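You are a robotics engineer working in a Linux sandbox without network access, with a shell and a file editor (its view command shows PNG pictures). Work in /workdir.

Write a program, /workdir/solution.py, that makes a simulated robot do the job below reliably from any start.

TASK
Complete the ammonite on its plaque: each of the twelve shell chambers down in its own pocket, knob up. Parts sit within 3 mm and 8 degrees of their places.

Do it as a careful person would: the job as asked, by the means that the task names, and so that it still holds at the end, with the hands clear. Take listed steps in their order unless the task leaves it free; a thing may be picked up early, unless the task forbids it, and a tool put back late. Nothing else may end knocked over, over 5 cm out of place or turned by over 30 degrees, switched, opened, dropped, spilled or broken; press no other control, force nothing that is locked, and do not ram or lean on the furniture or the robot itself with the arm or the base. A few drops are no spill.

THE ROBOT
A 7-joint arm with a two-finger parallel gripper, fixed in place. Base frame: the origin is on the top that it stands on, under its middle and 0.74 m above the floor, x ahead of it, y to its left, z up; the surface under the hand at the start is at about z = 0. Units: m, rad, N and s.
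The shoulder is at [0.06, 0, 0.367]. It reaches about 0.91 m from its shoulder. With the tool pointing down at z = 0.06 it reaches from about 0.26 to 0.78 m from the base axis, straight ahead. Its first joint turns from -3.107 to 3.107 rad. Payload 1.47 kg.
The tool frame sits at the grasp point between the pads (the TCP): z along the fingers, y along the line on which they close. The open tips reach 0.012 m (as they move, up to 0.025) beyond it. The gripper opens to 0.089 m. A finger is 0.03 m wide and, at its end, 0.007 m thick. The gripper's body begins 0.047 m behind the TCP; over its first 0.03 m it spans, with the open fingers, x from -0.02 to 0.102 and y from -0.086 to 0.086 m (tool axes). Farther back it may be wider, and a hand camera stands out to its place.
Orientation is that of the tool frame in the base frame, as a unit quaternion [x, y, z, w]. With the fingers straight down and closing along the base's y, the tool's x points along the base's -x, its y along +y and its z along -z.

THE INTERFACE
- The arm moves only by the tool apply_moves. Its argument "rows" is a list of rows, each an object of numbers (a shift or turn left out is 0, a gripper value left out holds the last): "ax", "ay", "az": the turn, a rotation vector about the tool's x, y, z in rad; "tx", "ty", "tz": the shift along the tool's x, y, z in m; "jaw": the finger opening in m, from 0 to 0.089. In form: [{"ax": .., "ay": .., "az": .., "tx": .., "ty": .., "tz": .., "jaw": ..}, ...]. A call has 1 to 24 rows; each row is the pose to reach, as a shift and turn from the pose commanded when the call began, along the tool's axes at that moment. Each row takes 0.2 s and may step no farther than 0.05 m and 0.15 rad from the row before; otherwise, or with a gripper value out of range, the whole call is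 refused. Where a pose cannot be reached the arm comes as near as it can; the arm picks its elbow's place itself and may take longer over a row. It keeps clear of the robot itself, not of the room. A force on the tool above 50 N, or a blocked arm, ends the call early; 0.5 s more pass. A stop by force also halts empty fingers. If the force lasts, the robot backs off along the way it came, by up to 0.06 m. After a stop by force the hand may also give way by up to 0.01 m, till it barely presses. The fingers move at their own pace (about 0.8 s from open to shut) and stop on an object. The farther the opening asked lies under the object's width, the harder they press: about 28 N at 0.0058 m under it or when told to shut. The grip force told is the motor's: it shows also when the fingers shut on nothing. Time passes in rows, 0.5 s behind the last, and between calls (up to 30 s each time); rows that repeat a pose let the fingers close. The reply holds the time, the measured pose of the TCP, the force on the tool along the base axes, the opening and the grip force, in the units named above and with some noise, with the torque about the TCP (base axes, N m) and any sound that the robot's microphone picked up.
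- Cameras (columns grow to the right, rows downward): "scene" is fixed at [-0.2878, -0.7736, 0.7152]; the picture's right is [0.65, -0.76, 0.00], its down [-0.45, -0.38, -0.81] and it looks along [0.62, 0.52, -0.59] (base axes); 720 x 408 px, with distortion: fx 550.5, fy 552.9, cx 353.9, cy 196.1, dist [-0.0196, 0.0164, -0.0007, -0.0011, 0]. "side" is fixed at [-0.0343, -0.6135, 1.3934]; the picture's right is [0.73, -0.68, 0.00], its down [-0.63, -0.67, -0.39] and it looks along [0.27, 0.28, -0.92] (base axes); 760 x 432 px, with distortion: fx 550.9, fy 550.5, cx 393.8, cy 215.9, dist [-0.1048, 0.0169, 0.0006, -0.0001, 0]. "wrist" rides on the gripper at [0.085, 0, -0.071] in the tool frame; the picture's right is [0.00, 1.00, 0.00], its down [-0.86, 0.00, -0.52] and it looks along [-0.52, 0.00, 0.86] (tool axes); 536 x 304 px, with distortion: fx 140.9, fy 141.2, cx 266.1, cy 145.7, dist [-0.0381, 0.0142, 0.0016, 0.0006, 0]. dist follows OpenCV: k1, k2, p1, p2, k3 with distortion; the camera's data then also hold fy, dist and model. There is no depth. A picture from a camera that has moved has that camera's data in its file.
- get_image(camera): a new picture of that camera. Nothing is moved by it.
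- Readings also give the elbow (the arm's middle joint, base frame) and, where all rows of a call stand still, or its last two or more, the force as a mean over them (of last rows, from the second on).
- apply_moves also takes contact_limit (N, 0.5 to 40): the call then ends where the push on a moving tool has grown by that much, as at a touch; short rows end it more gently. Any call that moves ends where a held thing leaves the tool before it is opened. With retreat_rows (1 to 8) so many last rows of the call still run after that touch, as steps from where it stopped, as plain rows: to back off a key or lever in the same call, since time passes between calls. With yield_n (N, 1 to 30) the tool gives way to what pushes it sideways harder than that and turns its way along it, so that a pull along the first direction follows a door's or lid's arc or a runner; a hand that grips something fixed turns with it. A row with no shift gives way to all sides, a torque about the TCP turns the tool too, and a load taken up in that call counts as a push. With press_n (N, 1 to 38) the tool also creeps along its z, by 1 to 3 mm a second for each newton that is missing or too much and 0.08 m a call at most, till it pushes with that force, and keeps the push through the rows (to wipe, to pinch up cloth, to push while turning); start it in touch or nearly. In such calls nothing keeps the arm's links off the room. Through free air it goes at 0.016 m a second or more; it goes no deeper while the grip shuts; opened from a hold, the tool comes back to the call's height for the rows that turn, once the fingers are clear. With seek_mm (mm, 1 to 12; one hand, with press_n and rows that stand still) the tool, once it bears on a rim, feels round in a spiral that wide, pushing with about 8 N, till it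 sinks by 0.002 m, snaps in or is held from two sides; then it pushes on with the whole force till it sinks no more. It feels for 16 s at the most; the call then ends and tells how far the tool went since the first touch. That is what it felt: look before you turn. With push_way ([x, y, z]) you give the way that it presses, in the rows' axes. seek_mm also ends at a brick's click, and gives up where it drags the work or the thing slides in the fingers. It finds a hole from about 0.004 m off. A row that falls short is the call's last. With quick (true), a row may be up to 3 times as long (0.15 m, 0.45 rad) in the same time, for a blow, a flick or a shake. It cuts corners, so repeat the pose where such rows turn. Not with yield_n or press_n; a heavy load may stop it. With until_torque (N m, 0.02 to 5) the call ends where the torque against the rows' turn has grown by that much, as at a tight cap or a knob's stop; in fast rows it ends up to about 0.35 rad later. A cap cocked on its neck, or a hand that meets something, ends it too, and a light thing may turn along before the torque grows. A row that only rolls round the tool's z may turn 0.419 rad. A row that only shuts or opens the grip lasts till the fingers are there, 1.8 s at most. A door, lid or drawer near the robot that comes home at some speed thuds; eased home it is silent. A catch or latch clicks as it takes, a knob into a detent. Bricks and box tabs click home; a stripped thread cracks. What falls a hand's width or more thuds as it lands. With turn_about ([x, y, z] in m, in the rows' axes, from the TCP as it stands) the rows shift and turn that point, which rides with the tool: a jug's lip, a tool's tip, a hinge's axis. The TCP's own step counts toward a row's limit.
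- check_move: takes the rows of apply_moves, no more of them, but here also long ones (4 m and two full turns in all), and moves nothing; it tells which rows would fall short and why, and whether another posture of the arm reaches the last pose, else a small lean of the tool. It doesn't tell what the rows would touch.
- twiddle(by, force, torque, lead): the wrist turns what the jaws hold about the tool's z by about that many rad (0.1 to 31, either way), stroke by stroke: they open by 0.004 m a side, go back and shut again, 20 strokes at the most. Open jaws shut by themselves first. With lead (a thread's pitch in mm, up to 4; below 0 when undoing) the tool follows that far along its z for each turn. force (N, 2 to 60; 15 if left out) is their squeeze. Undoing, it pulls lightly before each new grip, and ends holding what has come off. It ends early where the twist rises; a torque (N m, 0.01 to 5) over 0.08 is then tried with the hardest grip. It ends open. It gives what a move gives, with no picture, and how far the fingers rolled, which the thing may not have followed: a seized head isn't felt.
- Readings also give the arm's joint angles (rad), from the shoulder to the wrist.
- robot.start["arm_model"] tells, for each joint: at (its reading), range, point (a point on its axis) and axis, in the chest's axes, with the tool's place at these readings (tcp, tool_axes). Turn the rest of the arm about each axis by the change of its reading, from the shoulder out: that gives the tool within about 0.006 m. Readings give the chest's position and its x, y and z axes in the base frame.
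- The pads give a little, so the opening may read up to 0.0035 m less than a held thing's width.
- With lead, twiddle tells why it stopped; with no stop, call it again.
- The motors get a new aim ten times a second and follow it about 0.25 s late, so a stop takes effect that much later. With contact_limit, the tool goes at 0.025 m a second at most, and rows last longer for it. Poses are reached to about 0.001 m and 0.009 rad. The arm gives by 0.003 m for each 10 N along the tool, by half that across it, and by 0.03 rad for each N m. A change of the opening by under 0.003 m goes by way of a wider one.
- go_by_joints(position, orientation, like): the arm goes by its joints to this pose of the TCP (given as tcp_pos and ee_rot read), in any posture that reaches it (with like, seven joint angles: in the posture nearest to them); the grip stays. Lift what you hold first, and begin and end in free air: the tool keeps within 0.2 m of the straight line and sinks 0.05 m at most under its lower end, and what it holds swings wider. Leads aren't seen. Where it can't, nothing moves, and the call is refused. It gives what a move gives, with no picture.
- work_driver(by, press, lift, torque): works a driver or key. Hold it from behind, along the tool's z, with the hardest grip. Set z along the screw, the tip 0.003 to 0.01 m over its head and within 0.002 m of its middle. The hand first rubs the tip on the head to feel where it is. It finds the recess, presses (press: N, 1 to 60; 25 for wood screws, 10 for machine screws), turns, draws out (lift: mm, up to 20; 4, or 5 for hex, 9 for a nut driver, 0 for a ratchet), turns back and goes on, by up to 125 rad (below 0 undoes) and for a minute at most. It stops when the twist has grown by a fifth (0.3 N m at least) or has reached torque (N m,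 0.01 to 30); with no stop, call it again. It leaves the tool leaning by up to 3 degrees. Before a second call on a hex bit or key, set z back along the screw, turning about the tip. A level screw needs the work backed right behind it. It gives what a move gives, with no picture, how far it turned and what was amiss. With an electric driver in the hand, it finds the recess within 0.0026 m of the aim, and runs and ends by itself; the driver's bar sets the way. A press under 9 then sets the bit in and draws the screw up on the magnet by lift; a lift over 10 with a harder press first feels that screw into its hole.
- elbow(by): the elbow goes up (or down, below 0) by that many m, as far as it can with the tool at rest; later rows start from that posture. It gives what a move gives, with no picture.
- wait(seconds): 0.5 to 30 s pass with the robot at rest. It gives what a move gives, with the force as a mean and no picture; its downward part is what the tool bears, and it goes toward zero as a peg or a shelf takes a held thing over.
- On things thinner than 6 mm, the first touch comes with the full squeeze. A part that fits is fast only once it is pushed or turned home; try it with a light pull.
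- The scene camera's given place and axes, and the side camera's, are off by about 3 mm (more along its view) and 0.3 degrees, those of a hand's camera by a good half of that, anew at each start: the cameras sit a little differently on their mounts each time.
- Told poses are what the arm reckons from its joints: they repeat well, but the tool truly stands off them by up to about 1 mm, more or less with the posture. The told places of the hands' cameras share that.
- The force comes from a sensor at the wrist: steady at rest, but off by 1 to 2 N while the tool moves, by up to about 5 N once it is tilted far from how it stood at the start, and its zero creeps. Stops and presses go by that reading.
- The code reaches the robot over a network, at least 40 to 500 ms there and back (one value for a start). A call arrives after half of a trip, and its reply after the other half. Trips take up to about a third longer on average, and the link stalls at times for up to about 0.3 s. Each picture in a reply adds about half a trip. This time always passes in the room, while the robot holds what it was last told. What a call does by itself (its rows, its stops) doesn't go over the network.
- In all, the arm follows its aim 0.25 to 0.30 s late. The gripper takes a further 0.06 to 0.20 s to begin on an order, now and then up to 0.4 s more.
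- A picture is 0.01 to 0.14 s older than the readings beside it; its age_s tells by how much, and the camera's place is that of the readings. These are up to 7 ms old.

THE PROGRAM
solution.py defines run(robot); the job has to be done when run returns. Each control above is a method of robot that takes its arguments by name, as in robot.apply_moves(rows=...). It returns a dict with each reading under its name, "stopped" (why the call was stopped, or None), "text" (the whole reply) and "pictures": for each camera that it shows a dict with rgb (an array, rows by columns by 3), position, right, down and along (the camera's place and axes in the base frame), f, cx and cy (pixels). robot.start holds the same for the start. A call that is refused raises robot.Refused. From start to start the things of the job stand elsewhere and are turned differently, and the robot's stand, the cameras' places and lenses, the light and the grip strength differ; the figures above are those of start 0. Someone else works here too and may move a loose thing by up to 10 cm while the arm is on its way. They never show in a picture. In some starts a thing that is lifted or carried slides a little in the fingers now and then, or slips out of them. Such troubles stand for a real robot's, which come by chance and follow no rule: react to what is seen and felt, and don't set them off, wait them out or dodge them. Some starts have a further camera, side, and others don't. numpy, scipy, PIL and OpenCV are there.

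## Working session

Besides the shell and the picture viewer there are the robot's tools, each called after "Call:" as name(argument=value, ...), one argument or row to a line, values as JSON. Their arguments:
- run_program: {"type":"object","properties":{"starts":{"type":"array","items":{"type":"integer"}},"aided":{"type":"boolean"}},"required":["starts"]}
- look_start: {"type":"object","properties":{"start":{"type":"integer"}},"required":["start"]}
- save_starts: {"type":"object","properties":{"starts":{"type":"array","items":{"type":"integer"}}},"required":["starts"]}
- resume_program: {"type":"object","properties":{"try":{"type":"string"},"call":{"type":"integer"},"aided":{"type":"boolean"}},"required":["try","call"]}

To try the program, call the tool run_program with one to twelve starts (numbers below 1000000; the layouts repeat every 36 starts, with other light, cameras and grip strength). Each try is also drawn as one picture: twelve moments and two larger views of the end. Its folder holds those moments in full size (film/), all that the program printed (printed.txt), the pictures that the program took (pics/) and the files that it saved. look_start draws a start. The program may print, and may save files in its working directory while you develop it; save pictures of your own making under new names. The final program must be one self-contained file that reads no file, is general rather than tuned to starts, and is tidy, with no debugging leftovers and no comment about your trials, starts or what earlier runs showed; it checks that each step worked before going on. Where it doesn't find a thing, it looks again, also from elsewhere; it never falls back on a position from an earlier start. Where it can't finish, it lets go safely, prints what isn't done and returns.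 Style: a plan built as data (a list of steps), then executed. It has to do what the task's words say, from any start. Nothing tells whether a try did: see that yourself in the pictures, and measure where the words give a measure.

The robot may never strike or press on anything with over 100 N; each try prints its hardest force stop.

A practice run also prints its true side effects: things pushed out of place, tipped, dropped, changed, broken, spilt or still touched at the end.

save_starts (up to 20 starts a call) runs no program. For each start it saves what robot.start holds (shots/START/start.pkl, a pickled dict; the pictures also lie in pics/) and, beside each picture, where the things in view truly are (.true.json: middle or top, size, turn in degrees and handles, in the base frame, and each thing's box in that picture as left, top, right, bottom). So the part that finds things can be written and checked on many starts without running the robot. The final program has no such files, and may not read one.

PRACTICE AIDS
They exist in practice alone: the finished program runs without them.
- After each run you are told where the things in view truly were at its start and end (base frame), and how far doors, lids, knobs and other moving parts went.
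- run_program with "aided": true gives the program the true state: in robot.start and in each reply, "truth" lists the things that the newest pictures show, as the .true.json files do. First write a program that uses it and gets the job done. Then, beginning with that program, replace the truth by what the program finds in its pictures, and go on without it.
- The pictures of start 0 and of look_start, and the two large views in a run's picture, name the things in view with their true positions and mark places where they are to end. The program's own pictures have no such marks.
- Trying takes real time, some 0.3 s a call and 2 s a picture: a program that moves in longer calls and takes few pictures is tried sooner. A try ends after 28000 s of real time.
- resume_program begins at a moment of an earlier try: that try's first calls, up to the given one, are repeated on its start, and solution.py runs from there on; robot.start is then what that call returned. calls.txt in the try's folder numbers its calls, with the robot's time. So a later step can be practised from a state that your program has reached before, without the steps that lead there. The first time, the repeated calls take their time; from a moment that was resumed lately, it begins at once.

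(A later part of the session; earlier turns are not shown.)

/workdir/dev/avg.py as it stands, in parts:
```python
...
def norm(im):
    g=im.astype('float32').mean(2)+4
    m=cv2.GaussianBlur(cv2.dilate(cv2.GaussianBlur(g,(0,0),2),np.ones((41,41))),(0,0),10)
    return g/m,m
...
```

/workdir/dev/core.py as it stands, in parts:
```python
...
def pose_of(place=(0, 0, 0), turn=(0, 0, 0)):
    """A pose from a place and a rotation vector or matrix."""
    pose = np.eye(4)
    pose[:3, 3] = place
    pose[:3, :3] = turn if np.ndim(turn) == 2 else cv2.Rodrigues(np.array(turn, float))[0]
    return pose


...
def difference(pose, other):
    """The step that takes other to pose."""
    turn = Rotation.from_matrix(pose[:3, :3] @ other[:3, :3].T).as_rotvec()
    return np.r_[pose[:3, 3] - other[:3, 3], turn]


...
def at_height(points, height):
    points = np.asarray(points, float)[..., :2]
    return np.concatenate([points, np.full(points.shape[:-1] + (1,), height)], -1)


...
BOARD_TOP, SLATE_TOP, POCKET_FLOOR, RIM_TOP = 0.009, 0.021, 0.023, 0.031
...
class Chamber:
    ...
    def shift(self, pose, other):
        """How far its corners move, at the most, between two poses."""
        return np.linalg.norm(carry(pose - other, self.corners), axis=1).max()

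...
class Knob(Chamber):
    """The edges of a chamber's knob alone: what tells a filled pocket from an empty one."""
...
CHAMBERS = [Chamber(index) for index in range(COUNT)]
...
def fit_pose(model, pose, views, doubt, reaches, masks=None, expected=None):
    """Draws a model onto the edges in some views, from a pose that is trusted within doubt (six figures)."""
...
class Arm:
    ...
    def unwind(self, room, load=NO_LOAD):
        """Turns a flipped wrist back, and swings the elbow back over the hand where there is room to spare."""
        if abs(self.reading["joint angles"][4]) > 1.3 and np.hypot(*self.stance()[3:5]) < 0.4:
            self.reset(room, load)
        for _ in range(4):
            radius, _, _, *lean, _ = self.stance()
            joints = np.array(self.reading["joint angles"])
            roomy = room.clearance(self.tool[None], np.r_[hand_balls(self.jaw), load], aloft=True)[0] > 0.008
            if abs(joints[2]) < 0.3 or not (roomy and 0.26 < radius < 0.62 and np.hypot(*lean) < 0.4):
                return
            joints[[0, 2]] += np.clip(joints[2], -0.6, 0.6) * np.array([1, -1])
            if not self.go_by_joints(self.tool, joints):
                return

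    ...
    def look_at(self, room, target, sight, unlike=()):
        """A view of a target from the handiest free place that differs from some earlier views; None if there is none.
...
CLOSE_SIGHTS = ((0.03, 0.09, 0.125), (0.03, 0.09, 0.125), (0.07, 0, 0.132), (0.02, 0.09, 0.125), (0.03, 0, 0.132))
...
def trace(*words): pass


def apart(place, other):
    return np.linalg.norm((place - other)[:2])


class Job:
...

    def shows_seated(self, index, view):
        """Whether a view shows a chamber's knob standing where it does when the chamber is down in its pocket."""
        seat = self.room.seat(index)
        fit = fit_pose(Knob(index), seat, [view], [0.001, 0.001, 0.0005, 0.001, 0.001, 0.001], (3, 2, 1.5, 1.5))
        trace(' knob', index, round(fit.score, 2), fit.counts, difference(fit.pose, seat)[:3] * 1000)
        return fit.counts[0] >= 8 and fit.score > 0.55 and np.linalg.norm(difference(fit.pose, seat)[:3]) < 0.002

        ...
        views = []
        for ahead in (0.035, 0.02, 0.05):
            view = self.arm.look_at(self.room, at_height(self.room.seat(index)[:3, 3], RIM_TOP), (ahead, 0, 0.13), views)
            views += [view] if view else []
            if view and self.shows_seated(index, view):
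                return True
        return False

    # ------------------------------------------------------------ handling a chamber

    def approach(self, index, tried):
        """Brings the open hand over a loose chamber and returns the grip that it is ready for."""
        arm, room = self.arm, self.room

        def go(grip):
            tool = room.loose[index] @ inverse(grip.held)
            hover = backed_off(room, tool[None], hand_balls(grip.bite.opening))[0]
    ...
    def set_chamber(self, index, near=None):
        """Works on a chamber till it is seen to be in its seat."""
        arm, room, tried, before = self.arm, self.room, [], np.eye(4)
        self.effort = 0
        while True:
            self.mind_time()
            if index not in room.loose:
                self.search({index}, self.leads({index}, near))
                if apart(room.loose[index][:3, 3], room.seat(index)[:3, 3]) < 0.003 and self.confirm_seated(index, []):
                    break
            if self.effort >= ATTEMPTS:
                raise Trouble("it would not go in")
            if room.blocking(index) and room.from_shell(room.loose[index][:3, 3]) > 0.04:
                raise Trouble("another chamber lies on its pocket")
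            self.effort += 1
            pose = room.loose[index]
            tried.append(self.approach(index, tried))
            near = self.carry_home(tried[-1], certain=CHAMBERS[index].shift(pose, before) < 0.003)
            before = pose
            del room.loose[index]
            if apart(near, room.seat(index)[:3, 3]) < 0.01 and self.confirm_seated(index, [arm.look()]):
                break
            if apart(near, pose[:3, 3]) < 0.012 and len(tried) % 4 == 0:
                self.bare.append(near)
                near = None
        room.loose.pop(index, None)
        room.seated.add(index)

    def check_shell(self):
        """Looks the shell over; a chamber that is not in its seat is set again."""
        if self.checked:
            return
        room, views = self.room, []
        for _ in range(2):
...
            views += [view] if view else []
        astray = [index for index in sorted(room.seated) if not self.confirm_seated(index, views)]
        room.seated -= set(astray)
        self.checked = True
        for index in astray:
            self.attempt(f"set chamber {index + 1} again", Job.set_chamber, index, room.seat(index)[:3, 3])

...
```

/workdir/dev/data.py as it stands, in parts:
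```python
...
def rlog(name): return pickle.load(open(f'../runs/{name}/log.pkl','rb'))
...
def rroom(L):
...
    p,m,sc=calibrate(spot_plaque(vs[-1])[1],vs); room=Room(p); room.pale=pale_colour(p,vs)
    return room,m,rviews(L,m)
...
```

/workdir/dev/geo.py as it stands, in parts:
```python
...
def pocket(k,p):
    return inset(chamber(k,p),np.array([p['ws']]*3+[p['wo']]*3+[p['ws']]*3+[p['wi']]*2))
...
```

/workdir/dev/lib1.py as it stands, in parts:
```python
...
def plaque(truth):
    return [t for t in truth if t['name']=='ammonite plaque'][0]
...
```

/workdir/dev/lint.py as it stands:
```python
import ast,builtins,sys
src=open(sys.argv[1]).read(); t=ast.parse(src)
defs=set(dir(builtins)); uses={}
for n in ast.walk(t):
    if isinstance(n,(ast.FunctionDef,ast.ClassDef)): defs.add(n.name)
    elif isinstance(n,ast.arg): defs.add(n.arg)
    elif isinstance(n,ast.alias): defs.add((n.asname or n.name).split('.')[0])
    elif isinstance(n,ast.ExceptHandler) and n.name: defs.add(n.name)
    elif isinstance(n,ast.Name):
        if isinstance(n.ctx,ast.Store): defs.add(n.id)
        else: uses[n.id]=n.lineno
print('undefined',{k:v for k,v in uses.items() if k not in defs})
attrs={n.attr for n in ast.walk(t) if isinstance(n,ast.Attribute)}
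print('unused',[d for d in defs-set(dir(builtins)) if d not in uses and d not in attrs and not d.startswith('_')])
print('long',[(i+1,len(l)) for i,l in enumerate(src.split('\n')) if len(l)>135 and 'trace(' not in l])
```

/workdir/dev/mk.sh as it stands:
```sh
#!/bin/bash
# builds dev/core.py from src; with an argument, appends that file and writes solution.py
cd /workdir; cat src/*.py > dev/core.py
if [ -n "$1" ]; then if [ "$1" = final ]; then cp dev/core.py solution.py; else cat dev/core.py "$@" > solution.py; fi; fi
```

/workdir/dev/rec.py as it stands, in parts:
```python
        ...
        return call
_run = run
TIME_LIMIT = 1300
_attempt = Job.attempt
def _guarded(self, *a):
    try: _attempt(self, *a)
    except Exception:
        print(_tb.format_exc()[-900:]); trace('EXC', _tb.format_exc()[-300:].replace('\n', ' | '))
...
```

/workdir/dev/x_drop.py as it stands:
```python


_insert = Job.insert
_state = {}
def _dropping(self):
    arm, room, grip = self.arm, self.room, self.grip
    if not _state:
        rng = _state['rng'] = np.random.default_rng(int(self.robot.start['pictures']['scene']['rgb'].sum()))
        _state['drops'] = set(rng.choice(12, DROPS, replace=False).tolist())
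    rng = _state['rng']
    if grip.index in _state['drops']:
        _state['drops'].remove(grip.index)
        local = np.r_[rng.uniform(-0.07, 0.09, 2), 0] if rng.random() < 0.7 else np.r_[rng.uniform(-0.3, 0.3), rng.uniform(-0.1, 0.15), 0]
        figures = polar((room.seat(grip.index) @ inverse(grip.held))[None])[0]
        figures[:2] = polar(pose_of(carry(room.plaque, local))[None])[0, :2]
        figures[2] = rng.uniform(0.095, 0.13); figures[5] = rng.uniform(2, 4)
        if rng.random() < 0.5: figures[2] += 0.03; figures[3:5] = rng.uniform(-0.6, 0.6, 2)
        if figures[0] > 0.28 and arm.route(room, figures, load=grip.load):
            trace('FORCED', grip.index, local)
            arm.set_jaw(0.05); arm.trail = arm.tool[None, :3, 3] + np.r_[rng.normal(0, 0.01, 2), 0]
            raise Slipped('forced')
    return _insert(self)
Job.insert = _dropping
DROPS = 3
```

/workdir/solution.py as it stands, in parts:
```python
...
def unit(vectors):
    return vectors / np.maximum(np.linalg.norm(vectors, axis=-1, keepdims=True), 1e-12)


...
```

```bash
cd /workdir; for r in 012_start39 012_start46 012_start59; do echo $r; grep knob runs/$r/trace.txt | tail -22 | sed 's/  */ /g; s/\[ /[/g' | cut -c1-60 | paste - - ; done; cat dev/data.py | head -70
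```

```text
012_start39
[381] knob 4 0.78 [22] [0.09 0.43 -0.04]	[418] knob 5 0.72 [22] [0.11 -0.8 0.15]
[432] knob 6 0.82 [22] [-0.14 -0.16 0.09]	[446] knob 7 0.61 [22] [-0.59 0.1 0.1 ]
[480] knob 8 0.68 [22] [-0.57 -0.11 0.17]	[505] knob 9 0.66 [22] [-0.17 -0.47 0.19]
[564] knob 10 0.57 [22] [-0.2 0.6 -0.1]	[600] knob 11 0.57 [22] [0.22 0.33 -0. ]
[608] knob 0 0.94 [14] [-0.46 -0.28 -0.1 ]	[608] knob 1 0.79 [22] [-0.75 0.07 -0.06]
[608] knob 2 0.86 [22] [-0.12 0.53 -0.09]	[608] knob 3 0.67 [22] [-0.31 0.6 0.08]
[608] knob 4 0.87 [22] [0.17 0.22 -0.26]	[608] knob 5 0.85 [22] [-0.73 0.17 0.01]
[608] knob 6 0.0 [0] [0. 0. 0.]	[608] knob 6 0.9 [22] [0.74 -0.58 -0.06]
[608] knob 7 0.0 [0] [0. 0. 0.]	[608] knob 7 0.74 [22] [0.4 0.07 -0.03]
[608] knob 8 0.98 [14] [0.5 0.08 -0.1 ]	[608] knob 9 0.85 [22] [-0.24 -0.45 -0.01]
[608] knob 10 0.9 [22] [0.21 0.59 -0.08]	[608] knob 11 0.85 [22] [-0.44 -0.49 -0.22]
012_start46
[245] knob 5 0.8 [22] [0.1 -1.16 -0.21]	[336] knob 6 0.51 [22] [-0.48 0.21 -0.01]
[339] knob 6 0.81 [14] [0.44 -0.12 0.03]	[388] knob 7 0.89 [22] [0.3 -0.33 0.02]
[408] knob 8 0.36 [22] [-0.76 -0.23 0.12]	[412] knob 8 0.62 [14] [0.59 0.29 0.07]
[427] knob 9 0.88 [22] [-0.39 -0.46 -0.01]	[457] knob 10 0.35 [22] [-0.27 0.46 0.01]
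[461] knob 10 0.77 [14] [0.49 0.24 -0. ]	[528] knob 11 0.66 [22] [0.18 0.19 0.05]
[534] knob 0 0.65 [14] [-0.35 -0.49 0.1 ]	[534] knob 1 0.57 [14] [0.21 -0.29 0.03]
[534] knob 2 0.84 [22] [0.11 0.38 -0.01]	[534] knob 3 0.86 [22] [-0.37 -0.35 0.11]
[534] knob 4 0.83 [22] [-0.23 0.25 0.05]	[534] knob 5 0.83 [22] [-0.14 -0.15 0. ]
[534] knob 6 0.85 [22] [0.02 -0.2 -0.02]	[534] knob 7 0.82 [22] [-0.25 -0.27 -0. ]
[534] knob 8 0.8 [22] [0.24 -0.38 0.01]	[534] knob 9 0.84 [22] [0.47 -0.09 0.07]
[534] knob 10 0.97 [14] [-0.25 -0.4 -0.22]	[534] knob 11 0.57 [14] [0.05 0.71 0.07]
012_start59
[243] knob 4 0.56 [22] [0.35 0.08 -0.02]	[291] knob 5 0.71 [22] [-0.54 0.23 -0.01]
[306] knob 6 0.97 [22] [-0.26 -1.08 0.09]	[320] knob 7 0.92 [22] [-0.16 -0.28 -0.2 ]
[338] knob 8 0.82 [22] [-0.05 -0.46 0.1 ]	[400] knob 9 0.7 [22] [0.35 0.41 0.01]
[415] knob 10 0.96 [22] [0.34 -0.42 -0.12]	[430] knob 11 0.91 [22] [0.26 -0.2 -0.15]
[436] knob 0 0.92 [14] [0.56 -0.03 -0.1 ]	[436] knob 1 0.81 [22] [-0.73 0.2 0.03]
[436] knob 2 0.88 [22] [-0.37 0.57 -0.07]	[436] knob 3 0.67 [22] [0.01 -0.17 -0.07]
[436] knob 4 0.81 [22] [-0.57 0.31 -0.14]	[436] knob 5 0.84 [22] [-0.41 -0.39 -0.08]
[436] knob 6 0.97 [2] [0.44 -0.48 0. ]	[436] knob 6 0.86 [22] [0.67 -0.97 0.06]
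[436] knob 7 0.0 [0] [0. 0. 0.]	[436] knob 7 0.75 [22] [0.36 0.22 -0.02]
[436] knob 8 0.99 [14] [0. 0.63 -0.13]	[436] knob 9 0.86 [22] [0.56 -0.09 0.09]
[436] knob 10 0.9 [22] [0.32 -0.07 -0.1 ]	[436] knob 11 0.86 [22] [-0.07 -0.61 0.01]
from core import *
import pickle,time
from lib1 import SIZES
np.set_printoptions(linewidth=220,suppress=True,precision=2)
RUNS={0:'004_start0',3:'005_start3',20:'005_start20',28:'005_start28'}
def log(s): return pickle.load(open(f'../runs/{RUNS[s]}/log.pkl','rb'))
def wview(e,mount=CAMERA_IN_TOOL):
    R=camera_pose(e['pic'])[:3,:3]@CAMERA_IN_TOOL[:3,:3].T
    return View(e['pic'],pose_of(e['read']['tcp_pos'],R),e['read']['gripper_width'],mount)
def tplaque(L):
    for e in L:
        for t in e['truth'] or []:
            if t['name']=='ammonite plaque': return pose_of([*t['centre'][:2],0],np.radians(t['yaw'])*UP)
def tpieces(truth): return {SIZES.index(tuple(t['size'][:2])):t for t in truth if t['name']=='shell chamber'}
def tpose(k,t):
    c=CHAMBERS[k]; mid=(c.outline.max(0)+c.outline.min(0))/2
    P=pose_of(t['centre'],np.radians(t['yaw'])*UP)
    return P@pose_of([-mid[0],-mid[1],-KNOB_TOP/2])
import cv as _cv
def overlay(view,model,pose,size=70,zoom=4,found=None,gamma=0.45,centre=None):
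    c=view.project((pose[:3,3]+0.012*pose[:3,2]) if centre is None else centre)
    x0,y0=np.round(c-size/2).astype(int)
    M=np.array([[zoom,0,-zoom*x0+(zoom-1)/2],[0,zoom,-zoom*y0+(zoom-1)/2]],float)
    im=cv2.warpAffine(view.light,M,(size*zoom,size*zoom),flags=cv2.INTER_CUBIC)
    im=(255*np.clip(im/max(np.percentile(im,99.5),0.05),0,1)**gamma).astype('uint8').copy()
    if model is not None:
        p,_,ok=model.edges(carry(inverse(pose),[view.eye])); p=p[ok]; uv=view.project(carry(pose,p))
        for u in uv@M[:,:2].T+M[:,2]: cv2.circle(im,tuple(np.round(u).astype(int).tolist()),1,(0,255,0),-1)
    return im
def label(im,t):
    cv2.putText(im,t,(2,12),0,0.45,(0,0,0),3);cv2.putText(im,t,(2,12),0,0.45,(255,255,255),1); return im
def sheet(name,ims,n): _cv.save(name,_cv.tile(ims,n))
def setup(s):
    L=log(s); T=tplaque(L); V=[wview(e) for e in L if e['tag']=='plaque']
    p,m,sc=calibrate(T,V); return L,p,m
def rlog(name): return pickle.load(open(f'../runs/{name}/log.pkl','rb'))
def rpose(r): return pose_of(r['tcp_pos'],Rotation.from_quat(r['ee_rot']).as_matrix())
SETS=[3,4,7,8,10,19,23,25,28,31]
def dset(s): return pickle.load(open(f'/tmp/set{s}.pkl','rb'))
def show(light,g=0.45): return (255*np.clip(light/np.percentile(light,99),0,1)**g).astype('uint8')
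class _Lazy(dict):
    def __getitem__(s,i): return View(*dict.__getitem__(s,i))
def rviews(L,mount=CAMERA_IN_TOOL):
    """hand views of a recorded run by call number (made on demand)"""
    out=_Lazy();last=L[0][2]
    for i,(n,kw,r) in enumerate(L):
        if isinstance(r,str): continue
        if 'tcp_pos' in r: last=r
        if n=='get_image' and kw['camera']=='wrist':
            p=r['pictures']['wrist']
            out[i]=(p,pose_of(last['tcp_pos'],camera_pose(p)[:3,:3]@CAMERA_IN_TOOL[:3,:3].T),last['gripper_width'],mount)
    return out
def rtruth(L,i):
    out={}
    for n,kw,r in L[:i+1]:
        if not isinstance(r,str) and r.get('truth'): out.update(tpieces(r['truth']))
    return out
def rroom(L):
    V=rviews(L); vs=[V[i] for i in list(V)[:3]]
    p,m,sc=calibrate(spot_plaque(vs[-1])[1],vs); room=Room(p); room.pale=pale_colour(p,vs)
    return room,m,rviews(L,m)
def fk(m,q):
    T=np.eye(4)
    for a,p,ax,qq in zip(m['at'],m['point'],m['axis'],q):
        T=T@pose_of(p)@pose_of(turn=np.array(ax)*(qq-a))@pose_of(-np.array(p))
    return pose_of([0,0,0.3669])@T@pose_of(m['tcp'],np.array(m['tool_axes']).T)
```

```bash
cd /workdir; cat > /tmp/ed.py <<'EOF'
def sub(path, old, new):
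    s = open(path).read()
    assert s.count(old) == 1, (path, old[:60], s.count(old))
    open(path, 'w').write(s.replace(old, new))
J = 'src/i_job.py'
s = open(J).read()
a, b = s.index("    def shows_seated(self, index, view):"), s.index("    # ------------------------------------------------------------ handling a chamber")
s = s[:a] + '''    def shows_seated(self, index, views):
        """Whether some views show a chamber's knob standing where it does when the chamber is down in its pocket."""
        seat = self.room.seat(index)
        fit = fit_pose(Knob(index), seat, views, [0.001] * 6, (3, 2, 1.5, 1.5))
        trace(' knob', index, round(fit.score, 2), fit.counts, difference(fit.pose, seat)[:3] * 1000)
        return min(fit.counts) >= 8 and fit.score > 0.5 and np.linalg.norm(difference(fit.pose, seat)[:3]) < 0.0022

    def confirm_seated(self, index, views):
        """Checks a chamber's seat in some views and, if need be, from other sides. It takes two to tell the height."""
        target, views = at_height(self.room.seat(index)[:3, 3], RIM_TOP), list(views)
        for sight in (None, *CLOSE_SIGHTS):
            view = sight and self.arm.look_at(self.room, target, sight, views)
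            views += [view] if view else []
            good = [view for view in views if self.shows_seated(index, [view])]
            if len(good) > 1 and self.shows_seated(index, good):
                return True
        return False

''' + s[b:]
open(J, 'w').write(s)
sub(J, '''        for _ in range(2):
            view = self.arm.look_at(room, at_height(room.plaque[:3, 3], RIM_TOP), (0.04, 0, 0.16), views)
''', '''        for _ in range(4):
            view = self.arm.look_at(room, at_height(room.plaque[:3, 3], RIM_TOP), (0.03, 0.06, 0.16), views)
''')
sub(J, "if apart(room.loose[index][:3, 3], room.seat(index)[:3, 3]) < 0.003 and", "if CHAMBERS[index].shift(room.loose[index], room.seat(index)) < 0.005 and")
EOF
python /tmp/ed.py && dev/mk.sh && cd dev && cat > t_seat.py <<'EOF'
from data import *
import core,sys,re
for run in sys.argv[1:]:
    L=rlog(run); room,m,V=rroom(L); job=Job.__new__(Job); job.room=room
    ks=list(V)[-2:]; vs=[V[k] for k in ks]
    print(run,ks,[ (v.eye*1000).round() for v in vs])
    rng=np.random.default_rng(0); true=room.plaque; ok=[];fa=0;f1=0;n=0
    for i in range(12):
        room.plaque=true
        f=fit_pose(Knob(i),room.seat(i),vs,[0.001]*6,(3,2,1.5,1.5)); ok.append((round(float(f.score),2),round(float(difference(f.pose,room.seat(i))[2]*1000),1)))
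        for _ in range(6):
            room.plaque=pose_of([*rng.uniform(-0.003,0.003,2),-0.008])@true
            good=[v for v in vs if job.shows_seated(i,[v])]
            n+=1; f1+=len(good)>0; fa+=len(good)>1 and job.shows_seated(i,good)
    print(ok); print('false single',f1,'false double',fa,'of',n)
EOF
OMP_NUM_THREADS=1 timeout 300 python t_seat.py 012_start39 012_start46 012_start59
```

```text
012_start39 [605, 608] [array([ 276., -238.,  192.]), array([ 246., -200.,  191.])]
[(0.87, 0.3), (0.77, -0.3), (0.94, -0.1), (0.74, 0.8), (0.87, -0.3), (0.83, 1.2), (0.9, -0.2), (0.74, -0.1), (0.93, -0.3), (0.85, -0.3), (0.85, -0.2), (0.86, -0.2)]
false single 59 false double 22 of 72
012_start46 [531, 534] [array([ 315., -325.,  192.]), array([ 318., -372.,  192.])]
[(0.82, -0.3), (0.7, -0.4), (0.69, -0.5), (0.83, 0.1), (0.81, -0.2), (0.81, -0.2), (0.85, -0.5), (0.8, 0.1), (0.83, -0.8), (0.8, 0.0), (0.96, -0.7), (0.73, -1.0)]
false single 44 false double 21 of 72
012_start59 [433, 436] [array([ 280., -291.,  191.]), array([ 245., -256.,  191.])]
[(0.93, -0.5), (0.79, -0.2), (0.91, 0.2), (0.75, 0.4), (0.81, 0.7), (0.86, 0.0), (0.86, 0.6), (0.76, -0.1), (0.89, 0.7), (0.86, 0.0), (0.86, 0.0), (0.87, -0.1)]
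false single 49 false double 12 of 72
```

```bash
cd /workdir; cat > /tmp/ed.py <<'EOF'
def sub(path, old, new):
    s = open(path).read()
    assert s.count(old) == 1, (path, old[:60], s.count(old))
    open(path, 'w').write(s.replace(old, new))
J = 'src/i_job.py'
sub(J, '''            if len(good) > 1 and self.shows_seated(index, good):
''', '''            parallax = max([np.linalg.norm(unit(one.eye - target) - unit(other.eye - target)) for one in good for other in good] + [0])
            if parallax > 0.5 and self.shows_seated(index, good):
''')
sub(J, "It takes two to tell the height.", "It takes two sides to tell the height.")
sub('dev/rec.py', "_run = run\n", '''_run = run
_said = set(); _print = print
def print(*a):
    key = 'long' if 'too long' in str(a) else str(a)
    if key not in _said: _said.add(key); _print(*a)
''')
EOF
python /tmp/ed.py && dev/mk.sh dev/x_drop.py dev/rec.py && sed -i 's/^TIME_LIMIT = 1300/TIME_LIMIT = 1600/' dev/rec.py && dev/mk.sh dev/x_drop.py dev/rec.py && timeout 60 python dev/lint.py solution.py | head; df -h /workdir | tail -1; du -sh runs
```

```text
undefined {}
unused ['words']
long [(1075, 143), (1237, 136), (1243, 138), (1279, 140), (1537, 141), (1541, 138), (1727, 138)]
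/dev/vda        252G  6.0G   76G   8% /
3.5G	runs
```

Call:
run_program(
  starts=[44,61,54,71,42,43,55,40],
  aided=true,
)

```text
start 44: the program ran to its end; ended at 732 s after 495 calls; force stops 0; side effects: none; picture: runs/013_start44/film.png
truly, at the start (base frame, m): shell chamber middle [0.399, -0.679, 0.024], turned -145.0 degrees; shell chamber middle [0.228, 0.125, 0.009], turned -17.0 degrees; shell chamber middle [0.462, -0.156, 0.024], turned -20.0 degrees; shell chamber middle [-0.004, -0.475, 0.015], turned -111.0 degrees; shell chamber middle [0.284, 0.0, 0.024], turned 98.0 degrees; shell chamber middle [0.263, -0.472, 0.024], turned -121.0 degrees; shell chamber middle [0.428, 0.014, 0.024], turned -9.0 degrees; shell chamber middle [0.173, -0.542, 0.024], turned 14.0 degrees; shell chamber middle [0.307, 0.063, 0.024], turned -90.0 degrees; shell chamber middle [0.463, -0.375, 0.024], turned 29.0 degrees; shell chamber middle [0.373, -0.53, 0.024], turned -168.0 degrees; shell chamber middle [0.295, -0.109, 0.024], turned -159.0 degrees
truly, at the end (base frame, m): shell chamber middle [0.293, -0.289, 0.038], turned -89.0 degrees; shell chamber middle [0.273, -0.28, 0.038], turned -90.0 degrees; shell chamber middle [0.243, -0.28, 0.038], turned -90.0 degrees; shell chamber middle [0.223, -0.294, 0.038], turned -90.0 degrees; shell chamber middle [0.216, -0.326, 0.038], turned -91.0 degrees; shell chamber middle [0.222, -0.358, 0.038], turned -90.0 degrees; shell chamber middle [0.244, -0.379, 0.038], turned -90.0 degrees; shell chamber middle [0.286, -0.384, 0.038], turned -89.0 degrees; shell chamber middle [0.323, -0.372, 0.038], turned -90.0 degrees; shell chamber middle [0.341, -0.339, 0.038], turned -90.0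 degrees; shell chamber middle [0.342, -0.284, 0.038], turned -91.0 degrees; shell chamber middle [0.322, -0.246, 0.038], turned -90.0 degrees; ammonite plaque middle [0.285, -0.3, 0.02], turned -90.0 degrees; fossil project board middle [0.295, -0.3, 0.005], turned -90.0 degrees
All twelve chambers are in their pockets.

start 61: the program ran to its end; ended at 1160 s after 654 calls; force stops 0; side effects: none; picture: runs/013_start61/film.png
truly, at the start (base frame, m): shell chamber middle [0.193, -0.306, 0.024], turned -89.0 degrees; shell chamber middle [0.607, -0.455, 0.024], turned -175.0 degrees; shell chamber middle [0.698, -0.462, 0.024], turned -79.0 degrees; shell chamber middle [0.265, -0.461, 0.024], turned -18.0 degrees; shell chamber middle [0.754, -0.182, 0.024], turned 60.0 degrees; shell chamber middle [0.066, -0.385, 0.024], turned 98.0 degrees; shell chamber middle [0.682, -0.32, 0.024], turned 1.0 degrees; shell chamber middle [0.103, -0.283, 0.024], turned -7.0 degrees; shell chamber middle [0.633, -0.228, 0.024], turned 41.0 degrees; shell chamber middle [0.258, -0.31, 0.024], turned -30.0 degrees; shell chamber middle [0.402, -0.472, 0.022], turned -16.0 degrees; shell chamber middle [0.798, -0.29, 0.024], turned 40.0 degrees
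truly, at the end (base frame, m): shell chamber middle [0.461, -0.294, 0.038], turned -179.0 degrees; shell chamber middle [0.47, -0.272, 0.038], turned 180.0 degrees; shell chamber middle [0.469, -0.244, 0.038], turned -180.0 degrees; shell chamber middle [0.455, -0.224, 0.038], turned 180.0 degrees; shell chamber middle [0.425, -0.216, 0.038], turned 180.0 degrees; shell chamber middle [0.391, -0.222, 0.038], turned -180.0 degrees; shell chamber middle [0.371, -0.243, 0.038], turned 179.0 degrees; shell chamber middle [0.367, -0.285, 0.038], turned -180.0 degrees; shell chamber middle [0.378, -0.322, 0.038], turned 180.0 degrees; shell chamber middle [0.411, -0.341, 0.038], turned -179.0 degrees; shell chamber middle [0.465, -0.342, 0.038], turned -180.0 degrees; shell chamber middle [0.504, -0.321, 0.038], turned -180.0 degrees; ammonite plaque middle [0.45, -0.285, 0.02], turned -180.0 degrees; fossil project board middle [0.45, -0.295, 0.005], turned -180.0 degrees
All twelve chambers are in their pockets.

start 54: the program ran to its end; ended at 758 s after 509 calls; force stops 0; side effects: none; picture: runs/013_start54/film.png
truly, at the start (base frame, m): shell chamber middle [0.174, -0.684, 0.024], turned -95.0 degrees; shell chamber middle [0.451, -0.235, 0.024], turned -86.0 degrees; shell chamber middle [0.215, 0.076, 0.024], turned -112.0 degrees; shell chamber middle [0.115, -0.444, 0.021], turned 130.0 degrees; shell chamber middle [0.365, 0.018, 0.024], turned 143.0 degrees; shell chamber middle [0.289, -0.673, 0.024], turned 162.0 degrees; shell chamber middle [0.501, -0.017, 0.015], turned -108.0 degrees; shell chamber middle [0.485, -0.604, 0.018], turned -131.0 degrees; shell chamber middle [0.313, -0.064, 0.024], turned 74.0 degrees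; shell chamber middle [0.259, -0.533, 0.024], turned 82.0 degrees; shell chamber middle [0.143, -0.53, 0.024], turned 43.0 degrees; shell chamber middle [0.407, -0.066, 0.024], turned -8.0 degrees; ammonite plaque middle [0.285, -0.3, 0.02], turned -90.0 degrees; fossil project board middle [0.295, -0.3, 0.005], turned -90.0 degrees
truly, at the end (base frame, m): shell chamber middle [0.294, -0.289, 0.038], turned -90.0 degrees; shell chamber middle [0.272, -0.28, 0.038], turned -91.0 degrees; shell chamber middle [0.244, -0.281, 0.038], turned -89.0 degrees; shell chamber middle [0.224, -0.295, 0.038], turned -90.0 degrees; shell chamber middle [0.216, -0.325, 0.038], turned -90.0 degrees; shell chamber middle [0.223, -0.359, 0.038], turned -90.0 degrees; shell chamber middle [0.243, -0.379, 0.038], turned -90.0 degrees; shell chamber middle [0.285, -0.383, 0.038], turned -90.0 degrees; shell chamber middle [0.322, -0.372, 0.038], turned -90.0 degrees; shell chamber middle [0.341, -0.339, 0.038], turned -90.0 degrees; shell chamber middle [0.342, -0.285, 0.038], turned -90.0 degrees; shell chamber middle [0.322, -0.246, 0.038], turned -90.0 degrees; ammonite plaque middle [0.285, -0.3, 0.02], turned -90.0 degrees; fossil project board middle [0.295, -0.3, 0.005], turned -90.0 degrees
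All twelve chambers are in their pockets.

start 71: the program ran to its end; ended at 825 s after 562 calls; force stops 0; side effects: none; picture: runs/013_start71/film.png
truly, at the start (base frame, m): shell chamber middle [0.267, -0.624, 0.024], turned 50.0 degrees; shell chamber middle [0.451, -0.171, 0.024], turned 22.0 degrees; shell chamber middle [0.462, -0.093, 0.024], turned 174.0 degrees; shell chamber middle [0.235, -0.432, 0.024], turned 139.0 degrees; shell chamber middle [0.182, 0.055, 0.024], turned 150.0 degrees; shell chamber middle [0.302, -0.453, 0.024], turned 8.0 degrees; shell chamber middle [0.514, 0.002, 0.015], turned -136.0 degrees; shell chamber middle [0.433, -0.432, 0.024], turned -48.0 degrees; shell chamber middle [0.186, -0.054, 0.024], turned -175.0 degrees; shell chamber middle [0.052, -0.347, 0.015], turned 62.0 degrees; shell chamber middle [0.482, -0.535, 0.02], turned -77.0 degrees; shell chamber middle [0.319, 0.056, 0.024], turned 75.0 degrees; ammonite plaque middle [0.285, -0.25, 0.02], turned -90.0 degrees; fossil project board middle [0.295, -0.25, 0.005], turned -90.0 degrees
truly, at the end (base frame, m): shell chamber middle [0.294, -0.239, 0.038], turned -90.0 degrees; shell chamber middle [0.272, -0.229, 0.038], turned -90.0 degrees; shell chamber middle [0.244, -0.231, 0.038], turned -90.0 degrees; shell chamber middle [0.224, -0.245, 0.038], turned -90.0 degrees; shell chamber middle [0.216, -0.276, 0.038], turned -90.0 degrees; shell chamber middle [0.222, -0.309, 0.038], turned -90.0 degrees; shell chamber middle [0.244, -0.328, 0.038], turned -90.0 degrees; shell chamber middle [0.287, -0.333, 0.038], turned -90.0 degrees; shell chamber middle [0.322, -0.322, 0.038], turned -90.0 degrees; shell chamber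 middle [0.342, -0.289, 0.038], turned -90.0 degrees; shell chamber middle [0.341, -0.234, 0.038], turned -90.0 degrees; shell chamber middle [0.322, -0.197, 0.038], turned -90.0 degrees; ammonite plaque middle [0.285, -0.25, 0.02], turned -90.0 degrees; fossil project board middle [0.295, -0.25, 0.005], turned -90.0 degrees
All twelve chambers are in their pockets.

start 42: the program ran to its end; ended at 1467 s after 896 calls; force stops 0; side effects: none; picture: runs/013_start42/film.png
truly, at the start (base frame, m): shell chamber middle [0.153, -0.442, 0.024], turned -117.0 degrees; shell chamber middle [0.377, 0.064, 0.024], turned -119.0 degrees; shell chamber middle [0.415, 0.183, 0.024], turned 138.0 degrees; shell chamber middle [0.452, -0.359, 0.024], turned -21.0 degrees; shell chamber middle [0.298, -0.025, 0.024], turned -174.0 degrees; shell chamber middle [0.454, -0.193, 0.024], turned 54.0 degrees; shell chamber middle [0.486, -0.29, 0.019], turned -4.0 degrees; shell chamber middle [0.194, -0.599, 0.021], turned 70.0 degrees; shell chamber middle [0.186, -0.004, 0.024], turned -175.0 degrees; shell chamber middle [0.336, -0.568, 0.024], turned -13.0 degrees; shell chamber middle [0.439, -0.488, 0.024], turned 20.0 degrees; shell chamber middle [0.289, 0.108, 0.024], turned -65.0 degrees; ammonite plaque middle [0.285, -0.2, 0.02], turned -90.0 degrees; fossil project board middle [0.295, -0.2, 0.005], turned -90.0 degrees
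truly, at the end (base frame, m): shell chamber middle [0.293, -0.188, 0.038], turned -91.0 degrees; shell chamber middle [0.273, -0.18, 0.038], turned -90.0 degrees; shell chamber middle [0.243, -0.181, 0.038], turned -89.0 degrees; shell chamber middle [0.224, -0.195, 0.038], turned -90.0 degrees; shell chamber middle [0.217, -0.226, 0.038], turned -90.0 degrees; shell chamber middle [0.221, -0.259, 0.038], turned -90.0 degrees; shell chamber middle [0.244, -0.279, 0.038], turned -90.0 degrees; shell chamber middle [0.286, -0.283, 0.038], turned -90.0 degrees; shell chamber middle [0.322, -0.272, 0.038], turned -90.0 degrees; shell chamber middle [0.341, -0.239, 0.038], turned -90.0 degrees; shell chamber middle [0.342, -0.185, 0.038], turned -91.0 degrees; shell chamber middle [0.322, -0.146, 0.037], turned -89.0 degrees; ammonite plaque middle [0.285, -0.2, 0.02], turned -90.0 degrees; fossil project board middle [0.295, -0.2, 0.005], turned -90.0 degrees
All twelve chambers are in their pockets.

start 43: the program ran to its end; ended at 963 s after 627 calls; force stops 0; side effects: none; picture: runs/013_start43/film.png
truly, at the start (base frame, m): shell chamber middle [0.166, -0.666, 0.011], turned -155.0 degrees; shell chamber middle [0.368, 0.027, 0.024], turned 105.0 degrees; shell chamber middle [0.428, -0.041, 0.024], turned -105.0 degrees; shell chamber middle [0.077, -0.348, 0.015], turned -111.0 degrees; shell chamber middle [0.254, 0.117, 0.024], turned -153.0 degrees; shell chamber middle [0.533, -0.288, 0.015], turned -94.0 degrees; shell chamber middle [0.408, 0.113, 0.024], turned -154.0 degrees; shell chamber middle [0.023, -0.47, 0.015], turned 29.0 degrees; shell chamber middle [0.186, -0.054, 0.024], turned -175.0 degrees; shell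 chamber middle [0.335, -0.422, 0.024], turned 80.0 degrees; shell chamber middle [0.491, -0.55, 0.019], turned 162.0 degrees; shell chamber middle [0.489, -0.147, 0.019], turned -64.0 degrees; ammonite plaque middle [0.285, -0.25, 0.02], turned -90.0 degrees; fossil project board middle [0.295, -0.25, 0.005], turned -90.0 degrees
truly, at the end (base frame, m): shell chamber middle [0.294, -0.239, 0.038], turned -91.0 degrees; shell chamber middle [0.272, -0.23, 0.038], turned -90.0 degrees; shell chamber middle [0.244, -0.231, 0.038], turned -89.0 degrees; shell chamber middle [0.224, -0.245, 0.038], turned -90.0 degrees; shell chamber middle [0.217, -0.276, 0.038], turned -90.0 degrees; shell chamber middle [0.222, -0.309, 0.038], turned -90.0 degrees; shell chamber middle [0.244, -0.328, 0.038], turned -90.0 degrees; shell chamber middle [0.285, -0.334, 0.038], turned -89.0 degrees; shell chamber middle [0.323, -0.322, 0.038], turned -90.0 degrees; shell chamber middle [0.341, -0.289, 0.038], turned -90.0 degrees; shell chamber middle [0.342, -0.234, 0.038], turned -89.0 degrees; shell chamber middle [0.321, -0.195, 0.038], turned -89.0 degrees; ammonite plaque middle [0.285, -0.25, 0.02], turned -90.0 degrees; fossil project board middle [0.295, -0.25, 0.005], turned -90.0 degrees
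All twelve chambers are in their pockets.

start 55: the program ran to its end; ended at 1112 s after 711 calls; force stops 0; side effects: none; picture: runs/013_start55/film.png
truly, at the start (base frame, m): shell chamber middle [0.095, -0.34, 0.011], turned 50.0 degrees; shell chamber middle [0.375, 0.134, 0.024], turned 133.0 degrees; shell chamber middle [0.343, 0.084, 0.024], turned -178.0 degrees; shell chamber middle [0.224, -0.506, 0.024], turned 97.0 degrees; shell chamber middle [0.24, 0.053, 0.024], turned -3.0 degrees; shell chamber middle [0.114, -0.465, 0.021], turned 43.0 degrees; shell chamber middle [0.48, -0.137, 0.02], turned 89.0 degrees; shell chamber middle [0.115, -0.571, 0.021], turned 90.0 degrees; shell chamber middle [0.305, -0.068, 0.024], turned -79.0 degrees; shell chamber middle [0.336, -0.654, 0.021], turned 20.0 degrees; shell chamber middle [0.446, -0.59, 0.024], turned -108.0 degrees; shell chamber middle [0.497, 0.001, 0.018], turned -120.0 degrees; ammonite plaque middle [0.285, -0.25, 0.02], turned -90.0 degrees; fossil project board middle [0.295, -0.25, 0.005], turned -90.0 degrees
truly, at the end (base frame, m): shell chamber middle [0.294, -0.239, 0.038], turned -90.0 degrees; shell chamber middle [0.273, -0.23, 0.038], turned -90.0 degrees; shell chamber middle [0.244, -0.23, 0.038], turned -90.0 degrees; shell chamber middle [0.224, -0.244, 0.038], turned -90.0 degrees; shell chamber middle [0.216, -0.276, 0.038], turned -90.0 degrees; shell chamber middle [0.222, -0.308, 0.038], turned -90.0 degrees; shell chamber middle [0.243, -0.329, 0.038], turned -90.0 degrees; shell chamber middle [0.286, -0.333, 0.038], turned -90.0 degrees; shell chamber middle [0.323, -0.321, 0.038], turned -90.0 degrees; shell chamber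 middle [0.341, -0.288, 0.038], turned -89.0 degrees; shell chamber middle [0.341, -0.235, 0.038], turned -90.0 degrees; shell chamber middle [0.322, -0.196, 0.038], turned -89.0 degrees; ammonite plaque middle [0.285, -0.25, 0.02], turned -90.0 degrees; fossil project board middle [0.295, -0.25, 0.005], turned -90.0 degrees
All twelve chambers are in their pockets.

start 40: the program ran to its end; ended at 1017 s after 685 calls; force stops 0; side effects: none; picture: runs/013_start40/film.png
truly, at the start (base frame, m): shell chamber middle [0.5, -0.346, 0.009], turned 86.0 degrees; shell chamber middle [0.457, 0.175, 0.024], turned -102.0 degrees; shell chamber middle [0.483, 0.089, 0.015], turned 155.0 degrees; shell chamber middle [0.356, -0.484, 0.024], turned -89.0 degrees; shell chamber middle [0.402, 0.042, 0.024], turned 72.0 degrees; shell chamber middle [0.376, -0.342, 0.024], turned 122.0 degrees; shell chamber middle [0.301, 0.218, 0.024], turned -77.0 degrees; shell chamber middle [0.299, -0.4, 0.024], turned 134.0 degrees; shell chamber middle [0.186, 0.046, 0.024], turned -175.0 degrees; shell chamber middle [0.495, -0.246, 0.015], turned -121.0 degrees; shell chamber middle [0.435, -0.488, 0.024], turned 56.0 degrees; shell chamber middle [0.29, 0.05, 0.024], turned -110.0 degrees; ammonite plaque middle [0.285, -0.15, 0.02], turned -90.0 degrees; fossil project board middle [0.295, -0.15, 0.005], turned -90.0 degrees; orange t-shirt middle [0.36, 0.373, 0.022], its own corners (two of the hem, then the upper outer ends) [[0.336, 0.424, 0.003], [0.366, 0.369, 0.002], [0.298, 0.341, 0.001], [0.475, 0.417, 0.002]], the middle of its top edge [0.395, 0.328, 0.002], 22% lying open
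truly, at the end (base frame, m): shell chamber middle [0.293, -0.138, 0.038], turned -90.0 degrees; shell chamber middle [0.272, -0.13, 0.038], turned -89.0 degrees; shell chamber middle [0.243, -0.131, 0.038], turned -90.0 degrees; shell chamber middle [0.224, -0.145, 0.038], turned -90.0 degrees; shell chamber middle [0.216, -0.176, 0.038], turned -89.0 degrees; shell chamber middle [0.222, -0.209, 0.038], turned -90.0 degrees; shell chamber middle [0.243, -0.229, 0.038], turned -90.0 degrees; shell chamber middle [0.286, -0.233, 0.038], turned -90.0 degrees; shell chamber middle [0.322, -0.221, 0.038], turned -90.0 degrees; shell chamber middle [0.342, -0.189, 0.038], turned -91.0 degrees; shell chamber middle [0.342, -0.134, 0.038], turned -90.0 degrees; shell chamber middle [0.321, -0.096, 0.038], turned -90.0 degrees; ammonite plaque middle [0.285, -0.15, 0.02], turned -90.0 degrees; fossil project board middle [0.295, -0.15, 0.005], turned -90.0 degrees
REFUSED go_by_joints it found no way there; nothing moved
All twelve chambers are in their pockets.
```

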